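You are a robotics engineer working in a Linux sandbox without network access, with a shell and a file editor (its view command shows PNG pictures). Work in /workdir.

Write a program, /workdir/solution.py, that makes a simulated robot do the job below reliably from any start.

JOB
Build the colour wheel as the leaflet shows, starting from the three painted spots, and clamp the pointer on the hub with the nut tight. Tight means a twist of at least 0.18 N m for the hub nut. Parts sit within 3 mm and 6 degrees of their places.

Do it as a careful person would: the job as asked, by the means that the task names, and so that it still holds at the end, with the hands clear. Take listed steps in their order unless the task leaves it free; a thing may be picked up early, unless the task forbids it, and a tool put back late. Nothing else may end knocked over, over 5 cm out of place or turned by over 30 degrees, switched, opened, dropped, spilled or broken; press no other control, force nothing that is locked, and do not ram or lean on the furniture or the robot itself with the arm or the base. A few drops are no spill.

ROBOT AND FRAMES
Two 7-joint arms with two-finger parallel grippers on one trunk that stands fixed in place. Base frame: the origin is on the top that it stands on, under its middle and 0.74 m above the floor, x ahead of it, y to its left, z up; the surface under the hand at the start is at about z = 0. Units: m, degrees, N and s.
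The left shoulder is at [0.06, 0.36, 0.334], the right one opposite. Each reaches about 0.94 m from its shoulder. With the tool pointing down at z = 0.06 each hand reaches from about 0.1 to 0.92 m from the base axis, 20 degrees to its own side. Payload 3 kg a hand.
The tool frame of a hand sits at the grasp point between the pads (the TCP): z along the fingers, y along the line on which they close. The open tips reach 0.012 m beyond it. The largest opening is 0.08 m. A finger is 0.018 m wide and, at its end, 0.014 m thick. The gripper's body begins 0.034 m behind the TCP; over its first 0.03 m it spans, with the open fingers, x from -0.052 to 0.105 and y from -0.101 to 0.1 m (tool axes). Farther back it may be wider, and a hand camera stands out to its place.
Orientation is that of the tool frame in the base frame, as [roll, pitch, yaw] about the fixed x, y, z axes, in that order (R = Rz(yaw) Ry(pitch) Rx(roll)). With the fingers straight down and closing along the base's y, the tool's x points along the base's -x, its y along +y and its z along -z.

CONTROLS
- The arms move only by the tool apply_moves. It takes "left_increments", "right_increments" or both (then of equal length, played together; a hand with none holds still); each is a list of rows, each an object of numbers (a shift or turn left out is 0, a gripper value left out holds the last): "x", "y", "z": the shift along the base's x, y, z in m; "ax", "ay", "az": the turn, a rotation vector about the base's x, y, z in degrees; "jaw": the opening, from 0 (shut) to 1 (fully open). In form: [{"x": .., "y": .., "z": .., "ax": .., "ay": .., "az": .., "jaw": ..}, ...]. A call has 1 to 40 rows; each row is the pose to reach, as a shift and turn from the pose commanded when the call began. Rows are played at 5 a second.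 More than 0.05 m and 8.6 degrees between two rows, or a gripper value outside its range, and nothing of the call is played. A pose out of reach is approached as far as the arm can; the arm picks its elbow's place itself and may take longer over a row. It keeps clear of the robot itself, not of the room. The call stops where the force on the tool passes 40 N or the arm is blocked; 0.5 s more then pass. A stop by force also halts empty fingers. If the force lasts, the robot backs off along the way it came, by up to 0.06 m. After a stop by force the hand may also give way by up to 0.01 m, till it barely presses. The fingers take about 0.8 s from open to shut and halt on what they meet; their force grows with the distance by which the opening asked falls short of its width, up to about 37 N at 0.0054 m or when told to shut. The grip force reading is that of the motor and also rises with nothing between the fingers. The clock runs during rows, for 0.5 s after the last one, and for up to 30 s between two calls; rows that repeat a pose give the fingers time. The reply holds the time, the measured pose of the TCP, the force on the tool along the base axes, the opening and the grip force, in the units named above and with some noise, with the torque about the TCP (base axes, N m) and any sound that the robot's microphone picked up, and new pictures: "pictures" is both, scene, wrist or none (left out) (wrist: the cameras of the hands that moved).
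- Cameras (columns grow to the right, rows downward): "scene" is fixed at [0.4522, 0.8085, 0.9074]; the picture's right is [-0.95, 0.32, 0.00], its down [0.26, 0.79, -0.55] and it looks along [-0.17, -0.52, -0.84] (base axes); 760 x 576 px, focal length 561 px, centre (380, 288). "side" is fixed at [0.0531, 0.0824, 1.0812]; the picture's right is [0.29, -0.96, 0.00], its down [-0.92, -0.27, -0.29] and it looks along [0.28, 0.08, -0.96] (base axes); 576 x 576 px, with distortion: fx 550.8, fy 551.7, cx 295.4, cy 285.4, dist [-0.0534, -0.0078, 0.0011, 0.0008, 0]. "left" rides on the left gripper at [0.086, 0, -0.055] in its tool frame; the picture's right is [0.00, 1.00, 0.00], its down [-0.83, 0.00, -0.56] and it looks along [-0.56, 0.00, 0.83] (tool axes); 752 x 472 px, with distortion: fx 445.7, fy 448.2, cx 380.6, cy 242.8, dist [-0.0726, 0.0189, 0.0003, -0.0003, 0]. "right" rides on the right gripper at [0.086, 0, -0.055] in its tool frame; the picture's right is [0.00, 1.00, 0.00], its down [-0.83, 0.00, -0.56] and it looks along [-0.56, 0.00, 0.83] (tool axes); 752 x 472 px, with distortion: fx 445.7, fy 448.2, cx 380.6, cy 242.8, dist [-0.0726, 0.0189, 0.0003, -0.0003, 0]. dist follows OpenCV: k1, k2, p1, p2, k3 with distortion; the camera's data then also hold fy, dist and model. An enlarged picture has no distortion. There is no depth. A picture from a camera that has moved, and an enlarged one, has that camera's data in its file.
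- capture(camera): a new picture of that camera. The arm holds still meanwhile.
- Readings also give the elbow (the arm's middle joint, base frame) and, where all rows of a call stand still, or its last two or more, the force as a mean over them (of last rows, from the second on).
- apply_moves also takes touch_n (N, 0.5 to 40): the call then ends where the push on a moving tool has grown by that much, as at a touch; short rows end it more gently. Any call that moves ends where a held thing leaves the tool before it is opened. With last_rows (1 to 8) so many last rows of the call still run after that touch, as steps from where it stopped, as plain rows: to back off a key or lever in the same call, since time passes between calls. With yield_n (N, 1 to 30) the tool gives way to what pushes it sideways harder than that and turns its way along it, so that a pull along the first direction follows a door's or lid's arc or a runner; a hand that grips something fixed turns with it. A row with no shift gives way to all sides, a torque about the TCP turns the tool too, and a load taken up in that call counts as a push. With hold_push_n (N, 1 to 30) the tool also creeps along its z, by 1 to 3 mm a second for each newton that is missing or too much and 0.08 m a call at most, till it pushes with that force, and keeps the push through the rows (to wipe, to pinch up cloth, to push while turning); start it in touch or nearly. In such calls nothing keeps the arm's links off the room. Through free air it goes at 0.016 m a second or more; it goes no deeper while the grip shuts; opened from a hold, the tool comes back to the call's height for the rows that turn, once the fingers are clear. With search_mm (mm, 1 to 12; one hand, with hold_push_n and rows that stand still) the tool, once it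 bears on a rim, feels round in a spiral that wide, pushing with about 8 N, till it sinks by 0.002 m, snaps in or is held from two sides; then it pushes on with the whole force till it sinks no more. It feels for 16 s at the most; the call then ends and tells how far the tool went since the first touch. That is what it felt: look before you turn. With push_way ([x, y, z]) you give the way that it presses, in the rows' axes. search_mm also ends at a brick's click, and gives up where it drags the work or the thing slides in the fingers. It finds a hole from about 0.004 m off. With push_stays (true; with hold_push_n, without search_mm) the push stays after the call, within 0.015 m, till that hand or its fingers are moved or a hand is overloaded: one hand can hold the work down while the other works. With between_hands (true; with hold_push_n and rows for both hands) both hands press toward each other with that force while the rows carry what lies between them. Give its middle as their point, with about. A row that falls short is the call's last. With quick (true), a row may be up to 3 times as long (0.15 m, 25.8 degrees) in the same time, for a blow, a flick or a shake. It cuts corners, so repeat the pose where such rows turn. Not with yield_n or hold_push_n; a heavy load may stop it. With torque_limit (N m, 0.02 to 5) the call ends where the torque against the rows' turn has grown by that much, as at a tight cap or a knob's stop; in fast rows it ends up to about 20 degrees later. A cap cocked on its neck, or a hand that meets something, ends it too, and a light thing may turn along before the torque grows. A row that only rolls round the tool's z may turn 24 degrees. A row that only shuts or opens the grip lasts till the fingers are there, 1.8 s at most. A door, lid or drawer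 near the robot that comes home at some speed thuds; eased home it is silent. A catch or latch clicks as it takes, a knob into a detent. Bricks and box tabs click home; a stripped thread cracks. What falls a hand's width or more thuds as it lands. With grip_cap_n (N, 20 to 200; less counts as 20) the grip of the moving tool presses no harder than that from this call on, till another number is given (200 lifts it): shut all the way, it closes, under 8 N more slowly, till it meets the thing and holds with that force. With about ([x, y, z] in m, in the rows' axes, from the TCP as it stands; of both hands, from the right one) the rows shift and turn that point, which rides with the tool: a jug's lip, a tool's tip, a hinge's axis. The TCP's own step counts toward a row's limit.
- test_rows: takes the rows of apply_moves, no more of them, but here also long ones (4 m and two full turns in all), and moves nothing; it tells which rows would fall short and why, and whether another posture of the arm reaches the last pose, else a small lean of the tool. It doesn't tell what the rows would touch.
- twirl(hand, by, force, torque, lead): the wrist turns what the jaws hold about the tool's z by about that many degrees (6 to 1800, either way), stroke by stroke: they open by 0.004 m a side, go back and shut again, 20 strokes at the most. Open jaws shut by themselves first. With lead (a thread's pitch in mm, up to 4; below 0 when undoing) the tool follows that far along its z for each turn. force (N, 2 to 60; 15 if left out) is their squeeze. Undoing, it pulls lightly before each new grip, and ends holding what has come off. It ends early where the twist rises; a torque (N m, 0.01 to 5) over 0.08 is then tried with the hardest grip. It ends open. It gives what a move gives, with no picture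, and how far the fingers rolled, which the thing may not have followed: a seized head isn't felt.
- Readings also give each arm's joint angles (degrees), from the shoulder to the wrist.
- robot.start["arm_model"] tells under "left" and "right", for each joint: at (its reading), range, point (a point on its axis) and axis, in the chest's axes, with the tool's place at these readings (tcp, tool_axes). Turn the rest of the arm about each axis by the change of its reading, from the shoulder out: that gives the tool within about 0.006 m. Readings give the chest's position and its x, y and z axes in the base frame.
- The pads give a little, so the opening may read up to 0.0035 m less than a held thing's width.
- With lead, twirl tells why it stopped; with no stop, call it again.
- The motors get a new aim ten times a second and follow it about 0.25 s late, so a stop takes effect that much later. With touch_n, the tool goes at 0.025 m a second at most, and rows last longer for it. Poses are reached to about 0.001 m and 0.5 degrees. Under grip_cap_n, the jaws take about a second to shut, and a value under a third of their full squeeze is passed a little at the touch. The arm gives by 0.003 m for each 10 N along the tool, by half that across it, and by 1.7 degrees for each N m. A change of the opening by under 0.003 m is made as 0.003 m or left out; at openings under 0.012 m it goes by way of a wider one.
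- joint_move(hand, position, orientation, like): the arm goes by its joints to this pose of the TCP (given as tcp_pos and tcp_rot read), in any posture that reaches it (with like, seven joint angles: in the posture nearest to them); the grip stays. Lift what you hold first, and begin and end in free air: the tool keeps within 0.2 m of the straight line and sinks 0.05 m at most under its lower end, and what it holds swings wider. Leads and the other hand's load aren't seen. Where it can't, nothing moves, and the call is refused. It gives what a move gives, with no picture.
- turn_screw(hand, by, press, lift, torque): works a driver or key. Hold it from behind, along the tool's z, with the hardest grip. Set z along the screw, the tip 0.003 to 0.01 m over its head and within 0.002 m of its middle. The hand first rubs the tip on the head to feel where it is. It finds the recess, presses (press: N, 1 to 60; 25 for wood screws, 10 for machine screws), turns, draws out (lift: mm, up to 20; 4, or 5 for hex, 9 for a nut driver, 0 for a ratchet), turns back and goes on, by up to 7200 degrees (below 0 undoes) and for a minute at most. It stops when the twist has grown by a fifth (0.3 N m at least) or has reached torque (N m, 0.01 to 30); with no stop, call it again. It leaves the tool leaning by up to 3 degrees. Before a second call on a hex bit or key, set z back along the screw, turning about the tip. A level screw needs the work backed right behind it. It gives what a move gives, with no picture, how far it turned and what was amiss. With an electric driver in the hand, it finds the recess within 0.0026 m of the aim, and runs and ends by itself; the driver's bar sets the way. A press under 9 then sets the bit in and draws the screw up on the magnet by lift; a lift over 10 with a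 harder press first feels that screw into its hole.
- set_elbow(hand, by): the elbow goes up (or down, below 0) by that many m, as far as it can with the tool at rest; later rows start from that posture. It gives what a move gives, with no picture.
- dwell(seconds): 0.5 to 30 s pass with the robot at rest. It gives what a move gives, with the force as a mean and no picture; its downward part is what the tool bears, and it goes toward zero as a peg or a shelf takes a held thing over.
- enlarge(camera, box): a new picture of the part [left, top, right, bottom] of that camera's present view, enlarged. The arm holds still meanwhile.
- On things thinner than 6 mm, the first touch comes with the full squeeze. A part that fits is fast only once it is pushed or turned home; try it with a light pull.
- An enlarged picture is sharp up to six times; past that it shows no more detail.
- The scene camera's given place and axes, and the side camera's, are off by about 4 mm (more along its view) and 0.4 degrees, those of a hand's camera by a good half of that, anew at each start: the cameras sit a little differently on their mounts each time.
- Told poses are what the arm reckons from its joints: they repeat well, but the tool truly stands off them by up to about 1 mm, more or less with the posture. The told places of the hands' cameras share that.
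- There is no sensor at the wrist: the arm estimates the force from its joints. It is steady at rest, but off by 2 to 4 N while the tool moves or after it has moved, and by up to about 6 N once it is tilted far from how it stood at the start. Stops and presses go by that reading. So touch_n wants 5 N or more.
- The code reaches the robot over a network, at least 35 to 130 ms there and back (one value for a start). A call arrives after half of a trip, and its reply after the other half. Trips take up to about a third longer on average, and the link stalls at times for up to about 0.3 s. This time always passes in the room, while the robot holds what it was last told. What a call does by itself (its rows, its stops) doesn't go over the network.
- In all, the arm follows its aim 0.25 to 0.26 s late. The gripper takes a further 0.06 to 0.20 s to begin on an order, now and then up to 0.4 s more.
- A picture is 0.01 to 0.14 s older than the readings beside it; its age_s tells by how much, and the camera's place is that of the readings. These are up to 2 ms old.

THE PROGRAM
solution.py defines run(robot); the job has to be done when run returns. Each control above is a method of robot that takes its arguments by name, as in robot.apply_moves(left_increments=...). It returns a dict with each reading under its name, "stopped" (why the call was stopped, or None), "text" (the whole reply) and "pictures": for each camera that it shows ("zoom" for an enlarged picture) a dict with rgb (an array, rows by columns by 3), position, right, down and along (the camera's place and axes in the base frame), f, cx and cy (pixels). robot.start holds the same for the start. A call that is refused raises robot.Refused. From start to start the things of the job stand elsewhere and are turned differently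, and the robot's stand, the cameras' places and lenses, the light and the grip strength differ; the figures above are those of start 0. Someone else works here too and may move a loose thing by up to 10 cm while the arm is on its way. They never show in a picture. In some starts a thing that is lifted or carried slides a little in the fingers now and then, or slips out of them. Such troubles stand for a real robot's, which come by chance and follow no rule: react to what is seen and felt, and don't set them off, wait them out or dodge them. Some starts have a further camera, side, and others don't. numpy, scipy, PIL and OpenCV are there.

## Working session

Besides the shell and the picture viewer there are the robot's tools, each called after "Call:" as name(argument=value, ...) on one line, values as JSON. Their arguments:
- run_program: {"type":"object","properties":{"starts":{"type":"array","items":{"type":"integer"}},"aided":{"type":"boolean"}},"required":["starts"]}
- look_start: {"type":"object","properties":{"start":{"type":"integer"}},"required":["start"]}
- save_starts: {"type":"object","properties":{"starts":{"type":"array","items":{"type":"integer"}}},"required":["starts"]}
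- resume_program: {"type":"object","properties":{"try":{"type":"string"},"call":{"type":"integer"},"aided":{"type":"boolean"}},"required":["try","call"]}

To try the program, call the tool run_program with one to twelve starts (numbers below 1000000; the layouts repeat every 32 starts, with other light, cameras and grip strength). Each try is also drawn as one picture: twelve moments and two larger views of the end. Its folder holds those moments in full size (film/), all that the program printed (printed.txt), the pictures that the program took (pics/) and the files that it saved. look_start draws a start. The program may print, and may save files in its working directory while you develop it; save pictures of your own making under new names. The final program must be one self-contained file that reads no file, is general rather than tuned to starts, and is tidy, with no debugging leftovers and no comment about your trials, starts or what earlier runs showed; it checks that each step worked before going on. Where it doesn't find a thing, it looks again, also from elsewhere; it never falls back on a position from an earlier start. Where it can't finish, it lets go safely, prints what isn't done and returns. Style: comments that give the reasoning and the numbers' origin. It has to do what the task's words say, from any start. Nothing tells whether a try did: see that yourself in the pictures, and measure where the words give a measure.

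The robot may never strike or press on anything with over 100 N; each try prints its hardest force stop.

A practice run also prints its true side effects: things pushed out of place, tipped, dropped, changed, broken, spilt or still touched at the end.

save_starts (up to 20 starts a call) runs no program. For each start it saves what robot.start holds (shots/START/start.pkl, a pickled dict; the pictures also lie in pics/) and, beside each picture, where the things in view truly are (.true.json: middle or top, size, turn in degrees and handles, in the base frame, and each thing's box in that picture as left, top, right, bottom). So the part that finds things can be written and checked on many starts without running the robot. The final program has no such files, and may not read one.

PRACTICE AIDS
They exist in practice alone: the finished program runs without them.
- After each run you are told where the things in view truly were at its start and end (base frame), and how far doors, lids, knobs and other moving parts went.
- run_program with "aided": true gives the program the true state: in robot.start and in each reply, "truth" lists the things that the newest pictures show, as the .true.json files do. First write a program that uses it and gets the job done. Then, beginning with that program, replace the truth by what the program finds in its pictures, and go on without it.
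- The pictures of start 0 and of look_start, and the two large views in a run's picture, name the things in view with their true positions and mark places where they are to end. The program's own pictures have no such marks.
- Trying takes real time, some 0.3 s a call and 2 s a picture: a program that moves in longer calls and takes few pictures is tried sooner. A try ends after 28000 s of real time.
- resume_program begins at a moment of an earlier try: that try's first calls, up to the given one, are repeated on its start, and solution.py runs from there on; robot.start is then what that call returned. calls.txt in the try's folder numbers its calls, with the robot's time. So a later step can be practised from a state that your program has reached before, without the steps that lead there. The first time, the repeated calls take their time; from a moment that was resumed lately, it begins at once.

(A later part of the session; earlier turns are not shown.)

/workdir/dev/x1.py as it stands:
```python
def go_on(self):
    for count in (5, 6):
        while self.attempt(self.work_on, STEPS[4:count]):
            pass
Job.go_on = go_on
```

```bash
cd /workdir && wc -l src/*.py dev/tail.py dev/x1.py && cat src/00_head.py src/10_kin.py src/20_room.py
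```

```text
  106 src/00_head.py
   79 src/10_kin.py
   78 src/20_room.py
  219 src/30_arm.py
   81 src/40_parts.py
  273 src/50_view.py
   49 src/60_grips.py
  314 src/70_scene.py
  557 src/80_job.py
   82 dev/tail.py
    5 dev/x1.py
 1843 total
"""Build the colour wheel: 18 tiles into the disc's pockets, then the pointer and the nut.

All measuring is done with the hand cameras, by fitting models of the parts to the pictures.
Poses are 4 x 4 matrices in the base frame; lengths are in metres and angles in degrees.
"""
import itertools
from collections import Counter
from contextlib import suppress
from dataclasses import dataclass, replace

import cv2
import numpy as np
from scipy import ndimage
from scipy.optimize import least_squares, linear_sum_assignment
from scipy.spatial import ConvexHull
from scipy.spatial.transform import Rotation


class Stuck(Exception):
    """The job cannot be carried on; the message says why."""


class Setback(Exception):
    """A move or a grip did not work out: take stock and plan anew."""


# ---------------------------------------------------------------------------- geometry

X, Y, Z = np.eye(3)
inv = np.linalg.inv


def unit(v):
    return v / np.maximum(np.linalg.norm(v, axis=-1, keepdims=True), 1e-12)


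def dot(a, b):
    return np.sum(a * b, axis=-1)


def wrap(degrees, period=360.0):
    return (degrees + period / 2) % period - period / 2


def turn(axis, degrees):
    """Rotation matrices about one unit axis, for one angle or an array of them."""
    a = np.radians(np.asarray(degrees, float))[..., None, None]
    k = np.cross(np.eye(3), axis)
    return np.eye(3) + np.sin(a) * k + (1 - np.cos(a)) * (k @ k)


def angle_about(axis, a, b):
    """The turn about an axis that brings vector a round to vector b."""
    return np.degrees(np.arctan2(dot(axis, np.cross(a, b)),
                                 dot(a, b) - dot(axis, a) * dot(axis, b)))


def frame(position=(0, 0, 0), rot=np.eye(3)):
    pose = np.eye(4)
    pose[:3, :3], pose[:3, 3] = rot, position
    return pose


def spin(degrees, axis=Z):
    return frame(rot=turn(axis, degrees))


def screw(step):
    """The pose for a shift (first three numbers) and a rotation vector in degrees (last three)."""
    return frame(step[:3], cv2.Rodrigues(np.radians(step[3:6]))[0])


def unscrew(pose):
    return np.r_[pose[:3, 3], Rotation.from_matrix(pose[:3, :3]).as_rotvec(degrees=True)]


def place(pose, points):
    return np.asarray(points, float) @ pose[:3, :3].T + pose[:3, 3]


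def raised(pose, height):
    return frame(height * Z) @ pose


def heading(pose):
    return np.degrees(np.arctan2(pose[1, 0], pose[0, 0]))


def slant(pose):
    """How far a pose's z axis is from the vertical."""
    return np.degrees(np.arccos(min(abs(pose[2, 2]), 1.0)))


def distance(a, b):
    return np.linalg.norm(a[:3, 3] - b[:3, 3])


def ring(radius, count, start=0.0):
    """Corners of a regular polygon in the plane z = 0, anticlockwise."""
    return radius * turn(Z, start + np.arange(count) * 360 / count)[:, :, 0]


def lattice(xs, ys, zs):
    return np.array(list(itertools.product(xs, ys, zs)), float)


# ---------------------------------------------------------------------------- kinematics

class Chain:
    """Forward and closed-form inverse kinematics of one arm, from robot.start["arm_model"]."""

    def __init__(self, model, chest, chest_axes):
        axes = np.array(chest_axes, float)
        self.at = np.array(model["at"], float)
        self.low, self.high = np.array(model["range"], float).T
        self.points = chest + np.array(model["point"], float) @ axes
        self.axes = unit(np.array(model["axis"], float) @ axes)
        self.tcp = chest + np.array(model["tcp"], float) @ axes
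        tool = (np.array(model["tool_axes"], float) @ axes).T
        self.tool = Rotation.from_matrix(tool).as_matrix()
        self.shoulder, self.elbow, self.wrist = self.points[[1, 3, 5]]
        self.upper = np.linalg.norm(self.elbow - self.shoulder)
        self.fore = np.linalg.norm(self.wrist - self.elbow)

    def links(self, q):
        """For postures q (n x 7): how each link has moved since the start (n x 7 x 4 x 4)."""
        q = np.atleast_2d(q)
        moved = np.tile(np.eye(4), (len(q), 7, 1, 1))
        for j in range(7):
            own = turn(self.axes[j], q[:, j] - self.at[j])
            moved[:, j, :3, :3], moved[:, j, :3, 3] = own, self.points[j] - own @ self.points[j]
            if j:
                moved[:, j] = moved[:, j - 1] @ moved[:, j]
        return moved

    def forward(self, q):
        return self.links(q)[:, 6] @ frame(self.tcp, self.tool)

    def inverse(self, pose, step=2.0):
        """All postures for a tool pose, sampled over the one free motion of seven joints.

        The pose and a value of joint 7 fix the wrist. Its distance from the shoulder gives
        joint 4, the direction to the shoulder joints 5 and 6, and what is left joints 1 to 3.
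        """
        ax = self.axes
        hand = pose[:3, :3] @ self.tool.T
        q7 = np.arange(self.low[6] + 1, self.high[6], step)
        back7 = turn(ax[6], self.at[6] - q7)
        offset = self.points[6] + back7 @ (self.wrist - self.points[6]) - self.tcp
        wrist = pose[:3, 3] + offset @ hand.T
        span = np.linalg.norm(self.shoulder - wrist, axis=1)
        cosine = (self.upper ** 2 + self.fore ** 2 - span ** 2) / (2 * self.upper * self.fore)
        keep = np.abs(cosine) < 1
        q7, link6, wrist = q7[keep], hand @ back7[keep], wrist[keep]
        bend = angle_about(ax[3], self.shoulder - self.elbow, self.wrist - self.elbow)
        d4 = np.sign(bend) * np.degrees(np.arccos(cosine[keep])) - bend
        seen4 = self.elbow + turn(ax[3], -d4) @ (self.shoulder - self.elbow) - self.wrist
        seen6 = np.einsum("nji,nj->ni", link6, self.shoulder - wrist)
        found = []
        for d5, d6, ok in two_turns(ax[4], ax[5], unit(seen6), unit(seen4)):
            link3 = link6 @ turn(ax[5], -d6) @ turn(ax[4], -d5) @ turn(ax[3], -d4)
            for d1, d2, fine in two_turns(ax[0], ax[1], ax[2], link3 @ ax[2]):
                rest = turn(ax[1], -d2) @ turn(ax[0], -d1) @ link3
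                d3 = angle_about(ax[2], ax[3], rest @ ax[3])
                q = self.at + np.stack([d1, d2, d3, d4, d5, d6, q7 - self.at[6]], 1)
                found.append(q[ok & fine])
        middle = (self.low + self.high) / 2
        q = middle + wrap(np.concatenate(found) - middle)
        return q[self.slack(q) > 0]

    def slack(self, q):
        """Degrees left to the nearest joint limit."""
        return np.minimum(q - self.low, self.high - q).min(-1)


def two_turns(first, second, start, goal):
    """Both pairs of angles with turn(first) @ turn(second) @ start = goal, for square axes."""
    a, b = dot(goal, first), dot(start, second)
    rest = 1 - a * a - b * b
    for sign in (1, -1):
        between = (a[..., None] * first + np.asarray(b)[..., None] * second
                   + sign * np.sqrt(np.maximum(rest, 0))[..., None] * np.cross(first, second))
        yield angle_about(first, between, goal), angle_about(second, start, between), rest > 0


# ---------------------------------------------------------------------------- obstacles

class Solid:
    """A convex obstacle, the hull of some corners, grown by a margin."""

    def __init__(self, corners, margin=0.0):
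        self.planes = np.unique(ConvexHull(corners).equations.round(6), axis=0)
        self.margin = margin
        self.low, self.high = np.min(corners, 0), np.max(corners, 0)

    def gap(self, points):
        return (points @ self.planes[:, :3].T + self.planes[:, 3]).max(-1) - self.margin


class Rod:
    """An obstacle made of all points within a radius of a line piece."""

    def __init__(self, start, end, radius):
        self.start, self.along = np.array(start, float), np.subtract(end, start)
        self.margin = radius
        self.low, self.high = np.minimum(start, end), np.maximum(start, end)

    def gap(self, points):
        share = np.clip((points - self.start) @ self.along / dot(self.along, self.along), 0, 1)
        return np.linalg.norm(points - self.start - share[..., None] * self.along, axis=-1) - self.margin


AMPLE = 0.03  # gaps wider than this are all equally good


def clearance(room, points, radii=0.0):
    """The smallest gap of each row of balls (rows x balls x 3) to any obstacle, at most AMPLE."""
    radii = np.broadcast_to(radii, points.shape[:2])
    low, high = points - (radii + AMPLE)[..., None], points + (radii + AMPLE)[..., None]
    least = np.full(points.shape[:2], AMPLE)
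    for thing in room:
        near = ((high > thing.low - thing.margin) & (low < thing.high + thing.margin)).all(-1)
        if near.any():
            least[near] = np.minimum(least[near], thing.gap(points[near]) - radii[near])
    return least.min(1)


# The robot's own camera mast and its foot bracket stand between the arms and lean backwards.
MAST = [Rod((0.01, 0, 0), (0.01, 0, 0.05), 0.055), Rod((0.02, 0, 0), (-0.2, 0, 1.1), 0.06),
        Rod((0.055, 0, 0.105), (-0.1, 0, 0.105), 0.04)]
# The arms stay near the table. It stands in a corner, with a wall from 0.68 m to the right on.
FENCE = [Solid(lattice((-2, 2), (0.92, 2), (-1, 2))), Solid(lattice((-2, 2), (-2, -0.63), (-1, 2))),
         Solid(lattice((-2, -0.28), (-2, 2), (-1, 2)))]

# Points on the hand in the tool frame: palm, body, the box on its back and the camera.
HAND = np.concatenate([
    lattice((-0.02, 0, 0.02), np.linspace(-0.092, 0.092, 11), [-0.034]),
    lattice((-0.024, 0.024), np.linspace(-0.101, 0.101, 9), (-0.043, -0.075, -0.11)),
    lattice((-0.052,), (-0.015, 0.015), (-0.045, -0.083)),
    lattice((0.045, 0.07, 0.105), (-0.014, 0.014), (-0.048, -0.082))])
TIP = 0.012      # the finger tips lie this far beyond the TCP
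FULL_JAW = 0.08
# One finger, its pad in the plane y = 0: 18 x 14.3 mm at the tip, thicker towards the palm.
FINGER = np.concatenate([
    lattice(np.linspace(-0.009, 0.009, 5), np.linspace(0, 0.0143, 4), [TIP]),
    lattice((-0.009, 0, 0.009), (0, 0.0143), [-0.0055]),
    lattice((-0.0105, 0, 0.0105), (0, 0.0253), (-0.022, -0.034))])


def fingers(opening):
    one = FINGER + opening / 2 * Y
    return one, one * (1, -1, 1)


def hand_points(opening, load=None):
    return np.concatenate([HAND, *fingers(opening)] + ([] if load is None else [load]))


def hand_clearance(room, poses, points):
    poses = np.asarray(poses)
    return clearance(room, points @ poses[:, :3, :3].transpose(0, 2, 1) + poses[:, None, :3, 3])
```

```bash
cd /workdir && cat src/30_arm.py src/40_parts.py
```

```text
# ---------------------------------------------------------------------------- moving an arm

DOWN = frame(rot=np.diag([-1.0, 1.0, -1.0]))  # fingers down, camera towards the robot
# The hand camera in the tool frame, with its axes right, down and along the view.
CAMERA = frame((0.086, 0, -0.055), np.array([[0, 1, 0], [-0.828, 0, -0.561], [-0.561, 0, 0.828]]).T)
# Cost of a degree in each joint: the shoulder moves the whole arm, the wrist very little.
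JOINT_WEIGHT = np.array([1.0, 1.0, 0.7, 1.0, 0.4, 0.6, 0.3])
SELF_GAP = 0.107  # the controller keeps the hand this far from the axis of an arm's column
TOUCH = 14        # N, twice the worst error of the force reading during a move
CARRY = 0.085     # height of the TCP on the way: a held tile clears the stud by 1 cm
EMPTY = 0.012     # no grip on a part is as narrow as this


class Arm:
    """One arm: its latest readings, the planning of its moves, and its camera."""

    def __init__(self, robot, side):
        start = robot.start
        self.robot, self.side = robot, side
        self.chain = chain = Chain(start["arm_model"][side], np.array(start["chest position"]),
                                   start["chest axes"])
        self.column = Rod(chain.shoulder * (1, 1, 0), chain.shoulder, SELF_GAP)
        # Balls round elbow, forearm and wrist, as (link, centre at the start, radius).
        balls = [(3, chain.elbow + s * chain.axes[3], 0.065) for s in (-0.04, 0.04)]
        balls += [(3, chain.elbow + s * (chain.wrist - chain.elbow), 0.07) for s in (0.25, 0.5, 0.75)]
        balls += [(4, chain.wrist + s * chain.axes[5], 0.06) for s in (-0.06, 0, 0.06)]
        balls += [(6, chain.tcp - s * chain.tool[:, 2], 0.055) for s in (0.15, 0.21, 0.26)]
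        self.ball_link, centres, self.ball_radius = map(np.array, zip(*balls))
        self.ball_centre = np.c_[centres, np.ones(len(balls))]
        self.mount = np.zeros(6)  # correction of the camera's told pose, in its own frame
        self.white = np.ones(3)   # colour of the grey disc in this camera
        self.load = None          # corners of the thing held, in the tool frame
        self.read(start)
        self.rest = self.q        # where it stands while the other arm works

    def read(self, reply):
        own = {key[len(self.side) + 1:]: value for key, value in reply.items()
               if key.startswith(self.side + "_")}
        rot = Rotation.from_euler("xyz", own["tcp_rot"], degrees=True).as_matrix()
        self.pose = frame(own["tcp_pos"], rot)
        self.q = np.array(own["joint angles"], float)
        self.force = np.array(own["contact_force"], float)
        self.opening = own["opening"]
        self.stopped = reply["stopped"]
        if self.load is not None and self.opening < EMPTY:
            self.load = None
            raise Setback("a part slipped out of the fingers")
        return reply

    def as_obstacles(self):
        """The resting arm, with the 3 cm that the controller keeps between the arms."""
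        chain, moved = self.chain, self.chain.links(self.rest)[0]
        axle = moved[0, :3, :3] @ chain.axes[1] * 0.045
        joints = [chain.shoulder, place(moved[2], chain.elbow), place(moved[4], chain.wrist),
                  place(moved[6], chain.tcp - 0.2 * chain.tool[:, 2]), place(moved[6], chain.tcp)]
        return [self.column, Rod(chain.shoulder - axle, chain.shoulder + axle, 0.1),
                *(Rod(a, b, r) for a, b, r in zip(joints, joints[1:], (0.1, 0.13, 0.12, 0.14)))]

    # ---- planning

    def link_clearance(self, room, q):
        moved = self.chain.links(q)[:, self.ball_link]
        return clearance(room, (moved @ self.ball_centre[..., None])[..., :3, 0], self.ball_radius)

    def clearance(self, room, q):
        hand = hand_clearance(room, self.chain.forward(q), hand_points(self.opening, self.load))
        return np.minimum(hand, self.link_clearance(room, q))

    def postures(self, room, poses):
        """Postures at the first pose from which the arm can go on through the others.

        Returns a few (cost, posture), cheapest first. Straight moves let the elbow sink back
        into the arm's plane, so postures with joint 3 near zero cost least. A tightly folded
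        arm follows its aim less well.
        """
        first = now = None
        for pose in poses:
            q = self.chain.inverse(pose)
            q = q[(self.chain.slack(q) > 4) & (np.abs(q[:, 2]) < 75)]
            q = q[self.link_clearance(room, q) > 0] if len(q) else q
            if not len(q):
                return []
            if first is None:
                first, now, slack = q, q, self.chain.slack(q)
                continue
            # A straight move takes the nearest posture; one further off is another branch.
            change = np.abs(now[:, None] - q[None]).max(-1)
            fine = change.min(1) < 35
            first, now = first[fine], q[change.argmin(1)[fine]]
            slack = np.minimum(slack[fine], self.chain.slack(now))
        cost = (np.abs(first[:, 2]) + 0.25 * np.abs(first[:, 4]) + 3 * np.maximum(15 - slack, 0)
                + 1.5 * np.maximum(now[:, 3] - 150, 0)
                + 0.1 * np.linalg.norm((first - self.q) * JOINT_WEIGHT, axis=1))
        best = []
        for i in np.argsort(cost):
            if len(best) < 3 and all(np.abs(first[i] - q).max() > 60 for _, q in best):
                best.append((cost[i], first[i]))
        return best

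    def passable(self, room, a, b):
        """Whether turning the joints evenly from a to b keeps clear, and a load low and level."""
        q = np.linspace(a, b, 3 + int(np.abs((b - a) * JOINT_WEIGHT).max() / 1.5))
        if self.load is not None:
            poses = self.chain.forward(q)
            for track, allowed in ((poses[:, 2, 3], 0.02), (poses[:, 2, 2], 0.1)):
                if np.abs(track - np.linspace(track[0], track[-1], len(q))).max() > allowed:
                    return False
        gaps = self.clearance(room, q)
        return gaps.min() >= min(0.012, gaps[0] - 0.002, gaps[-1] - 0.002) and gaps.min() > -0.01

    def halfway(self, room, a, b):
        """Clear postures near the middle of a and b, with the tool's height and slant between."""
        ends, middle = self.chain.forward([a, b]), self.chain.forward((a + b) / 2)[0]
        axis = unit(ends[:, :3, 2].sum(0))
        level = Rotation.align_vectors([axis], [middle[:3, 2]])[0].as_matrix()
        middle = frame((*middle[:2, 3], ends[:, 2, 3].mean()), level @ middle[:3, :3])
        shifts = np.concatenate([[0 * Z]] + [np.r_[ring(r, 8), [r * Z]] for r in (0.03, 0.07, 0.12, 0.2)])
        poses = np.array([frame(shift) @ middle for shift in shifts])
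        poses = poses[hand_clearance(room, poses, hand_points(self.opening, self.load)) > 0.02]
        found = []
        for pose in poses[:8]:
            q = self.chain.inverse(pose, 4.0)
            q = q[self.chain.slack(q) > 3]
            off = np.linalg.norm((q - (a + b) / 2) * JOINT_WEIGHT, axis=1)
            for i in np.argsort(off)[:8:2]:
                if self.link_clearance(room, q[i])[0] > 0.012:
                    found.append((off[i], q[i]))
                    break
        return [q for _, q in sorted(found, key=lambda item: item[0])[:2]]

    def route(self, room, a, b, depth=4):
        """Postures that lead from a to b, found by bending the way at its middle; or None."""
        if self.passable(room, a, b):
            return [b]
        for via in self.halfway(room, a, b) if depth else []:
            first = self.route(room, a, via, depth - 1)
            second = first and self.route(room, via, b, depth - 1)
            if second:
                return first + second
        return None

    # ---- moving

    def travel(self, room, plans):
        """Go to the first pose of the best plan; a plan is (cost, poses to be reached in turn).

        Returns the index of the plan taken, or None where none can be reached.
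        """
        options = [(cost + extra, i, q) for i, (extra, poses) in enumerate(plans)
                   for cost, q in self.postures(room, poses)]
        for _, i, goal in sorted(options, key=lambda option: option[0])[:8]:
            way = self.route(room, self.q, goal)
            while way:
                skip = next((k for k in range(len(way) - 1, 0, -1)
                             if self.passable(room, self.q, way[k])), 0)
                way = way[skip + 1:] if self.swing(way[skip]) else None
            if way is not None:
                return i
        return None

    def swing(self, goal):
        """Turn the joints evenly to a posture. With a load, a long move may only be taken in parts."""
        for _ in range(5):
            share = next((share for share in (1, 0.7, 0.5, 0.3, 0.15)
                          if self.joint_move(self.q + share * (goal - self.q))), None)
            if share in (1, None):
                break
            self.note("split", None, share=share, q=self.q, goal=goal)
        if share != 1: self.note("refused", None, a=self.q, b=goal)
        return share == 1

    def joint_move(self, q):
        pose = self.chain.forward(q)[0]
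        euler = Rotation.from_matrix(pose[:3, :3]).as_euler("xyz", degrees=True)
        try:
            self.read(self.robot.joint_move(hand=self.side, position=pose[:3, 3].tolist(),
                                            orientation=euler.tolist(), like=q.tolist()))
        except self.robot.Refused:
            return False
        if self.stopped:
            raise Setback(self.stopped)
        return True

    def rows(self, goal, stride=0.03):
        """Rows for a straight move from the measured pose, which takes up the arm's sag."""
        step = unscrew(frame(goal[:3, 3] - self.pose[:3, 3], goal[:3, :3] @ self.pose[:3, :3].T))
        count = min(int(max(np.linalg.norm(step[:3]) / stride, np.linalg.norm(step[3:]) / 7)) + 1, 40)
        return [dict(zip(("x", "y", "z", "ax", "ay", "az"), (step * k / count).tolist()))
                for k in range(1, count + 1)]

    def play(self, rows, **options):
        try:
            return self.read(self.robot.apply_moves(**{self.side + "_increments": rows}, **options))
        except self.robot.Refused as refusal:
            raise Setback(str(refusal)) from refusal

    def slide(self, goal):
        """A straight move through free air."""
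        self.play(self.rows(goal))
        if self.stopped or distance(self.pose, goal) > 0.004:
            raise Setback(self.stopped or "the arm fell short of its aim")

    def lower(self, goal, beyond=0.0):
        """Go down to a pose or a little beyond, stopping at a touch; gives the height left over."""
        self.play(self.rows(raised(goal, -beyond), 0.003), touch_n=TOUCH)
        return self.pose[2, 3] - goal[2, 3]

    def rise(self):
        """Straight up to carrying height."""
        self.play(self.rows(raised(self.pose, max(CARRY - self.pose[2, 3], 0.04))))

    def set_jaw(self, opening):
        self.play([{"jaw": float(np.clip(opening / FULL_JAW, 0, 1))}])

    def look(self):
        """A picture after a still row, so that it is not older than the end of the last move."""
        return View(self, self.play([{"z": 0.0}], pictures="wrist")["pictures"][self.side])


# ---------------------------------------------------------------------------- the parts

BEVEL = 0.00018


class Shape:
    """A flat part: an outline (anticlockwise, in the plane of its top face) and a thickness.

    collar is the lower piece of that thickness in which the part is narrower than its outline.
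    """

    def __init__(self, outline, thickness, period, spacing=0.003, collar=0.0):
        self.top = np.c_[np.array(outline, float)[:, :2], np.zeros(len(outline))]
        self.thickness = thickness
        self.period = period  # it looks the same after this turn
        self.corners = np.r_[self.top, self.top - thickness * Z]
        sides = np.roll(self.top, -1, 0) - self.top
        counts = np.maximum(np.linalg.norm(sides, axis=1) / spacing - 1, 0).round().astype(int)
        # Points along the top edges, each with the outward direction of its side.
        self.edge = np.concatenate([np.linspace(corner, corner + side, count + 2)[1:-1]
                                    for corner, side, count in zip(self.top, sides, counts)])
        self.outward = np.repeat(unit(np.cross(sides, Z)), counts, 0)
        # The edges are rounded, so they show this far inside the sharp outline.
        self.edge -= BEVEL * (self.outward + Z)
        self.foot = self.edge - (thickness - collar - 3 * BEVEL) * Z


def trapezium(depth, long, short):
    """A tile, with x pointing to its long side, which faces outwards on the disc."""
    outline = [(depth, -long), (depth, long), (-depth, short), (-depth, -short)]
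    return Shape(np.array(outline) / 2, 0.013, 360)


HUE = trapezium(0.042, 0.0645, 0.042)
TINT = trapezium(0.031, 0.0647, 0.0289)
POINTER = Shape([(0.08, -0.0015), (0.08, 0.0015), (0.02, 0.013), (-0.02, 0.013),
                 (-0.08, 0.0015), (-0.08, -0.0015), (-0.02, -0.013), (0.02, -0.013)], 0.008, 180)
NUT = Shape(ring(0.014, 12, 15), 0.016, 30, 0.0018, 0.005)

LEAFLET = 0.42, 0.3  # an A3 sheet

# The disc's frame lies in the plane of the ribs' tops, with x towards the yellow spot.
DISC_RADIUS = 0.144
FLOOR, MAT = -0.0042, -0.0132  # heights of the pockets' floor and of the mat
RIB = 0.003                    # width of a rib
BOSS, STUD = (0.012, 0.0128), (0.004, 0.0348)  # radius and top
# The two rings of pockets: number of sides, and distances of the inner and outer rib's middle.
RINGS = {HUE: (12, 0.084, 0.13), TINT: (6, 0.027, 0.062)}


def rib_points():
    """Points along the middle of all ribs, away from the junctions, and directions across them."""
    points, across = [], []
    for sides, inner, outer in RINGS.values():
        half = np.pi / sides
        for out, corner in zip(ring(1, sides), ring(1, sides, 180 / sides)):
            for reach, count in ((outer, 7), (inner, 5)):
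                for share in np.linspace(-0.7, 0.7, count):
                    points.append(reach * (out + share * np.tan(half) * np.cross(Z, out)))
                    across.append(out)
            for share in np.linspace(0.2, 0.8, 6):
                points.append((inner + share * (outer - inner)) / np.cos(half) * corner)
                across.append(np.cross(Z, corner))
    return np.array(points), np.array(across)


RIB_POINTS, RIB_ACROSS = rib_points()


# Each part's shape and the hue angle (degrees) and saturation of its top under white light.
PARTS = {
    "yellow": (HUE, 51, 0.75), "yellow-orange": (HUE, 37, 0.68), "orange": (HUE, 20, 0.70),
    "red-orange": (HUE, 6, 0.70), "red": (HUE, -3, 0.74), "red-violet": (HUE, -34, 0.59),
    "violet": (HUE, -98, 0.58), "blue-violet": (HUE, -117, 0.55), "blue": (HUE, -136, 0.68),
    "blue-green": (HUE, -175, 0.6), "green": (HUE, 135, 0.6), "yellow-green": (HUE, 80, 0.6),
    "primrose": (TINT, 55, 0.31), "peach": (TINT, 26, 0.36), "rose": (TINT, -12, 0.40),
    "lilac": (TINT, -100, 0.28), "sky": (TINT, -145, 0.37), "mint": (TINT, 135, 0.28),
    "pointer": (POINTER, 0, 0.0), "nut": (NUT, 42, 0.67)}
SHAPES = {name: shape for name, (shape, _, _) in PARTS.items()}
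```

```bash
cd /workdir && sed -n 1,290p src/80_job.py
```

```text
# ---------------------------------------------------------------------------- the job

JAW_PLAY = 0.007  # the jaws open this much wider than a part to come down over it
RELEASE = 0.003   # and this much to let go, the smallest step that they make
PITCH = 0.0014    # of the stud's thread
PRESS = 0.004     # the arm gives this much under some 12 N, which keep the wheel from turning along
TWIST = 0.5       # N m: the reading scatters by up to 0.3, so this much proves the 0.18 asked
PATIENCE = 16     # actions in a row that may pass without a part getting to its place


def approach(tool):
    """The poses of a straight descent from carrying height."""
    return [raised(tool, max(CARRY - tool[2, 3], 0.04)), tool]


def descent_cost(arm, room, tool, opening, margin=0.0003):
    """The cost of a descent to a tool pose, or None where hand or arm has no room for it."""
    poses = approach(tool)
    line = [raised(tool, h) for h in np.linspace(0, distance(*poses), 6)]
    if hand_clearance(room, line, hand_points(opening)).min() < margin:
        return None
    return min((cost for cost, _ in arm.postures(room, poses)), default=None)


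class Job(Scene):
    def __init__(self, robot):
        super().__init__(robot)
        self.home = None       # the disc's heading at the start
        self.handled = None    # name of the part that was gone for last
        self.grip = None       # how the busy arm holds it
        self.used = Counter()  # how often a grip was tried, so that others get their turn
        self.tight = False     # whether the nut has been found tight
        self.most = 0          # the most parts that were in place so far
        self.idle = 0          # actions since then
        self.trouble = "no way forward is found"

    # ---- planning

    def picks(self, name, pose, firm=True, without=()):
        """Ways to take a part that lies at a pose, as (cost, arm, grip), the handy grips first."""
        rooms = {arm: self.room(arm, (name, *without)) for arm in self.arms}
        ways = [(grip.cost + 100 * self.used[name, arm, grip] + 15 * (arm is not self.busy), arm, grip)
                for grip in GRIPS[SHAPES[name]] if grip.firm or not firm for arm in self.arms]
        for cost, arm, grip in sorted(ways, key=lambda way: way[0]):
            extra = descent_cost(arm, rooms[arm], pose @ grip.tool, grip.width + JAW_PLAY)
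            if extra is not None:
                yield cost + extra, arm, grip

    def seats(self, name, arm, grip, disc, room):
        """Ways to put a held part in its place, as (cost, its pose in the disc's frame)."""
        goals = [self.places[name] @ spin(yaw) for yaw in range(0, 360, SHAPES[name].period)]
        costs = [descent_cost(arm, room, disc @ goal @ grip.tool, grip.width) for goal in goals]
        return [(cost, goal) for cost, goal in zip(costs, goals) if cost is not None]

    def seatable(self, name, disc):
        """Whether some arm gets at a part's place with some grip."""
        rooms = {arm: self.room(arm, (name,), disc) for arm in self.arms}
        return any(self.seats(name, arm, grip, disc, rooms[arm])
                   for grip in GRIPS[SHAPES[name]] if grip.firm for arm in self.arms)

    def plan(self, name, pose):
        """The best of the first few picks that also get the part into its place, or None."""
        rooms, plans = {arm: self.room(arm, (name,)) for arm in self.arms}, []
        for cost, arm, grip in self.picks(name, pose):
            seats = self.seats(name, arm, grip, self.disc, rooms[arm])
            plans += [(cost + min(seat[0] for seat in seats), arm, grip)] if seats else []
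            if len(plans) == 4:
                break
        return min(plans, key=lambda plan: plan[0], default=None)

    def free_spots(self, name):
        """Poses for putting a part down on the table with room round it, the nearest first."""
        taken = [place(pose, SHAPES[other].edge) for other, pose in self.loose.items()]
        taken += [place(self.disc, ring(DISC_RADIUS, 48)), self.disc[None, :3, 3]]
        spots = lattice(self.disc[0, 3] + np.arange(-0.15, 0.1, 0.02), np.arange(-0.4, 0.61, 0.02),
                        [self.resting(SHAPES[name])])
        gaps = np.linalg.norm(spots[:, None, :2] - np.concatenate(taken)[:, :2], axis=2).min(1)
        outside = np.linalg.norm(spots - self.disc[:3, 3], axis=1) > DISC_RADIUS
        spots = spots[outside & (gaps > np.linalg.norm(SHAPES[name].top, axis=1).max() + 0.02)]
        # Both arms work best about half a metre from their columns.
        awkward = sum(np.abs(np.linalg.norm((spots - arm.chain.shoulder)[:, :2], axis=1) - 0.5) ** 2
                      for arm in self.arms)
        return [frame(spot) @ spin(yaw) for spot in spots[np.argsort(awkward)][::2] for yaw in range(0, 360, 45)]

    def drags(self, name):
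        """Shifts that bring a part to where a good grip fits, each with the parts in its way."""
        shape, lying = SHAPES[name], self.loose[name]
        pose = frame((*lying[:2, 3], self.resting(shape))) @ spin(heading(lying))
        room, corners, found = self.room(self.arms[0], self.loose), place(pose, shape.corners), []
        for shift in np.concatenate([ring(length, 16) for length in (0.025, 0.045, 0.065, 0.085)]):
            gaps = clearance(room, place(pose, shape.edge) + np.linspace(0, shift, 6)[:, None])
            if gaps[-1] < 0.004 or gaps.min() < min(gaps[0] - 0.001, 0.004):
                continue
            way = next(self.picks(name, frame(shift) @ pose, without=self.loose), None)
            if way and way[2].cost < 35:
                lane = Solid(np.r_[corners + shift / 5, corners + shift], 0.003)
                found.append((shift, [other for other, at in self.loose.items() if other != name
                                      and lane.gap(place(at, SHAPES[other].edge)).min() < 0]))
        return sorted(found, key=lambda drag: len(drag[1]))

    def presses(self, name, shift):
        """Tool poses that set one tip of the open hand on a part, as (arm, pose), the roomiest first.

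        A tip gets 3 cm nearer to an obstacle than the TCP does. It bears on the leading end of
        the part, which then trails behind it and keeps its heading.
        """
        shape, pose = SHAPES[name], self.loose[name]
        rim = place(pose, shape.edge)[::2] - pose[:3, 3]
        rim = rim[unit(rim) @ unit(shift) > 0.85]
        # A roll of 5 degrees lifts the other tip 8 mm, clear of the neighbours.
        tips = [DOWN @ spin(roll * side, X) @ frame((0, -side * (FULL_JAW / 2 + 0.007), -TIP))
                for side in (1, -1) for roll in (0, 5)]
        for share, arm in itertools.product((0.5, 0.8, 1), self.arms):
            room = self.room(arm, (name,))
            tools = np.array([frame(pose[:3, 3] + share * spot) @ spin(yaw) @ tip
                              for spot in rim for yaw in range(0, 360, 8) for tip in tips]).reshape(-1, 4, 4)
            gaps = np.min([hand_clearance(room, frame(k * shift - 0.003 * Z) @ tools, hand_points(FULL_JAW))
                           for k in (0, 0.5, 1)], 0)
            for i in np.argsort(-gaps)[:min(np.sum(gaps > 0.001), 12)]:
                if arm.postures(room, [*approach(frame(shift) @ tools[i]), tools[i]]):
                    yield arm, tools[i]
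                    break

    # ---- handling

    def glance(self, name, arm):
        """Look at a part from close by; tells whether it lies about where it was thought to."""
        shape, expected = SHAPES[name], self.loose[name]
        view = arm.look()
        if name not in self.notice([view], [expected[2, 3] - self.resting(shape)]):
            raise Setback(f"the {name} is not where it was")
        pose = self.loose[name]
        pose = pose @ spin(shape.period * round(wrap(heading(expected) - heading(pose)) / shape.period))
        if slant(pose) < 3:  # within the error of the fit
            pose = frame(pose[:3, 3]) @ spin(heading(pose))
        self.loose[name] = pose
        self.note("pick", view, name=name, pose=pose)
        return distance(pose, expected) < 0.012 and abs(wrap(heading(pose) - heading(expected))) < 15

    def drag(self, name, shift):
        """Draw a part out of a tight corner under a finger tip. False if no hand gets there."""
        self.handled = name
        for arm, start in self.presses(name, shift):
            end = frame(shift) @ start
            if self.go(arm, [(0, [*approach(end), start])]) is not None:
                break
        else:
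            return False
        self.note("drag", None, name=name, arm=arm.side, shift=shift * 1e3, tool=start)
        arm.set_jaw(FULL_JAW)
        if self.glance(name, arm):
            arm.slide(raised(start, 0.012))
            arm.lower(start)
            arm.play(arm.rows(frame(shift) @ arm.pose, 0.004), hold_push_n=10)
            self.note("dragged", None, off=unscrew(inv(end) @ arm.pose) * [1e3, 1e3, 1e3, 1, 1, 1], force=arm.force)
            self.loose[name] = frame(shift) @ self.loose[name]
            arm.rise()
            self.glance(name, arm)
        return True

    def pick(self, name, arm, grip):
        """Look at a part from close by and take it, unless the look calls for a new plan."""
        self.handled = name
        self.used[name, arm, grip] += 1
        self.note("plan", None, name=name, arm=arm.side, cost=grip.cost, firm=grip.firm)
        if self.go(arm, [(0, approach(self.loose[name] @ grip.tool))]) is None:
            return
        arm.set_jaw(grip.width + JAW_PLAY)
        unmoved, tool = self.glance(name, arm), self.loose[name] @ grip.tool
        if not unmoved or descent_cost(arm, self.room(arm, (name,)), tool, grip.width + JAW_PLAY) is None:
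            self.used[name, arm, grip] -= 1
            return
        arm.slide(raised(tool, 0.015))
        arm.lower(tool)
        self.note("down", None, off=unscrew(inv(tool) @ arm.pose) * [1e3, 1e3, 1e3, 1, 1, 1], q=arm.q)
        if distance(arm.pose, tool) > 0.0025:
            raise Setback(f"the fingers did not get down over the {name}")
        arm.set_jaw(0)
        self.note("shut", None, d=(arm.opening - grip.width) * 1e3, force=arm.force)
        if not -0.006 < arm.opening - grip.width < 0.003:
            arm.set_jaw(grip.width + JAW_PLAY)
            raise Setback(f"the fingers did not close on the {name}")
        arm.load, self.grip = place(inv(grip.tool), SHAPES[name].corners), grip
        del self.loose[name]
        arm.rise()

    def measure_grip(self, arm, view):
        """Fit the held part in a view, and correct the grip by how it really sits in the fingers."""
        shape, guess = SHAPES[self.handled], inv(self.grip.tool)
        # The pads fix the part across the fingers; along them it may have slid or tipped.
        across = np.abs(guess[1, :3]) > 0.7
        unhidden, best = view.unhidden(), (0, None)
        for k, (tip, x, z) in enumerate([(0, 0, 0), *itertools.product(
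                (0, 8, -8), (0, 0.004, -0.004, 0.008, -0.008), (0, 0.003))]):
            free = 5 if k else 1  # at first it is taken to sit nearly as it was gripped
            spread = np.r_[np.where(across, 0.0005, 0.0004 * free), np.where(across, 0.6 * free, 0.3)]
            pose, quality = fit_part(view, shape, view.tool @ frame((x, 0, z)) @ spin(tip, Y) @ guess,
                                     spread, 0.003, unhidden)
            best = max(best, (quality, pose), key=lambda fit: fit[0])
            if quality > 0.96:
                break
        self.note("held", view, name=self.handled, q=best[0], pose=best[1], first=k, d=None if best[1] is None else unscrew(inv(view.tool @ guess) @ best[1]) * [1e3, 1e3, 1e3, 1, 1, 1])
        if best[0] < 0.8:
            self.grip = replace(self.grip, firm=False)
            raise Setback(f"the {self.handled} does not sit well in the fingers")
        self.grip = replace(self.grip, tool=inv(best[1]) @ view.tool)
        arm.load = place(inv(self.grip.tool), shape.corners)

    def let_go(self, arm, play):
        arm.load = None
        for _ in range(3):  # a stop by force halts the fingers too
            arm.set_jaw(self.grip.width + play)
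            if not arm.stopped:
                break
        arm.rise()

    def aim(self, arm, goal, height):
        """Hold the part so high over its place, by what the camera shows of both.

        Returns the tool pose that seats it, or None where it has slid too far in the fingers.
        """
        view = arm.look()
        self.measure_grip(arm, view)
        self.follow_disc(view)
        tool = self.disc @ goal @ self.grip.tool
        if descent_cost(arm, self.room(arm), tool, self.grip.width, -0.001) is None:
            return None
        arm.slide(raised(tool, height))
        self.note("align", None, off=unscrew(inv(raised(tool, height)) @ arm.pose) * [1e3, 1e3, 1e3, 1, 1, 1])
        return tool

    def insert(self, arm, goal):
        """Lower the held part into its place. Returns False where this grip will not do for it."""
        shape = SHAPES[self.handled]
        # How far above its place the part meets the ribs or the stud's tip.
        entry = -FLOOR if shape in RINGS else STUD[1] - goal[2, 3] + shape.thickness
        # The nut only slides on as far as the thread, about half of the way.
        enough = entry - 0.003 if shape is NUT else 0.002
        for tries in range(3):
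            if tries:
                arm.slide(raised(arm.pose, 0.01))
            elif self.aim(arm, goal, entry + 0.01) is None:
                return False
            if (tool := self.aim(arm, goal, entry + 0.003)) is None:
                return False
            left = arm.lower(tool, 0.001)
            self.note("in", None, left=left * 1e3, off=unscrew(inv(tool) @ arm.pose) * [1e3, 1e3, 1e3, 1, 1, 1], force=arm.force, q=arm.q)
            if left < enough:
                return True
        # Feeling for the way in comes last, because it may drag the disc along.
        arm.play([{"z": 0.0}] * 3, hold_push_n=8, search_mm=3, push_way=[0, 0, -1])
        self.note("searched", None, off=unscrew(inv(tool) @ arm.pose) * [1e3, 1e3, 1e3, 1, 1, 1], force=arm.force)
        if arm.pose[2, 3] - tool[2, 3] > enough:
            raise Setback(f"the {self.handled} did not go in")
        return True

    def seat(self, arm, seats):
        """Bring the held part to its place, put it in, and check it from close by."""
        name = self.handled
        taken = self.go(arm, [(cost, approach(self.disc @ goal @ self.grip.tool)) for cost, goal in seats])
        if taken is None or not self.insert(arm, seats[taken][1]):
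            self.grip = replace(self.grip, firm=False)
            return arm.rise()
        self.let_go(arm, RELEASE)
        self.seated[name] = seats[taken][1]
        if name != "nut":
            view = arm.look()
            self.follow_disc(view, 0.002)
            if not self.sits(view, name, True):
                self.reject([name])

    def stroke(self, arm, tool, steps):
        """Grip the nut, press on it and turn it clockwise, step by step. True if it stands fast.

        Then the fingers slide round it, and its corners force them apart. To lift the jaws off
        a flat takes at least their 37 N times the flat's 7 mm, that is 0.26 N m.
        """
        width, fast = GRIPS[NUT][0].width, False
        arm.slide(tool)
        arm.play([{"jaw": 0.0}, {"z": -PRESS}])
        if abs(arm.opening - width) > 0.004:
            arm.set_jaw(width + JAW_PLAY)
            raise Setback("the fingers did not close on the nut")
        narrowest = arm.opening; seen = [arm.opening * 1e3]
        for step in steps:
            arm.play([{"az": -angle, "z": -angle / 360 * PITCH}
                      for angle in np.linspace(0, step, step // 8 + 2)[1:].tolist()], torque_limit=TWIST)
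            narrowest = min(narrowest, arm.opening); seen.append(arm.opening * 1e3)
            fast = arm.opening > narrowest + 0.0009 or "torque" in (arm.stopped or "")
            if fast or arm.stopped:
```

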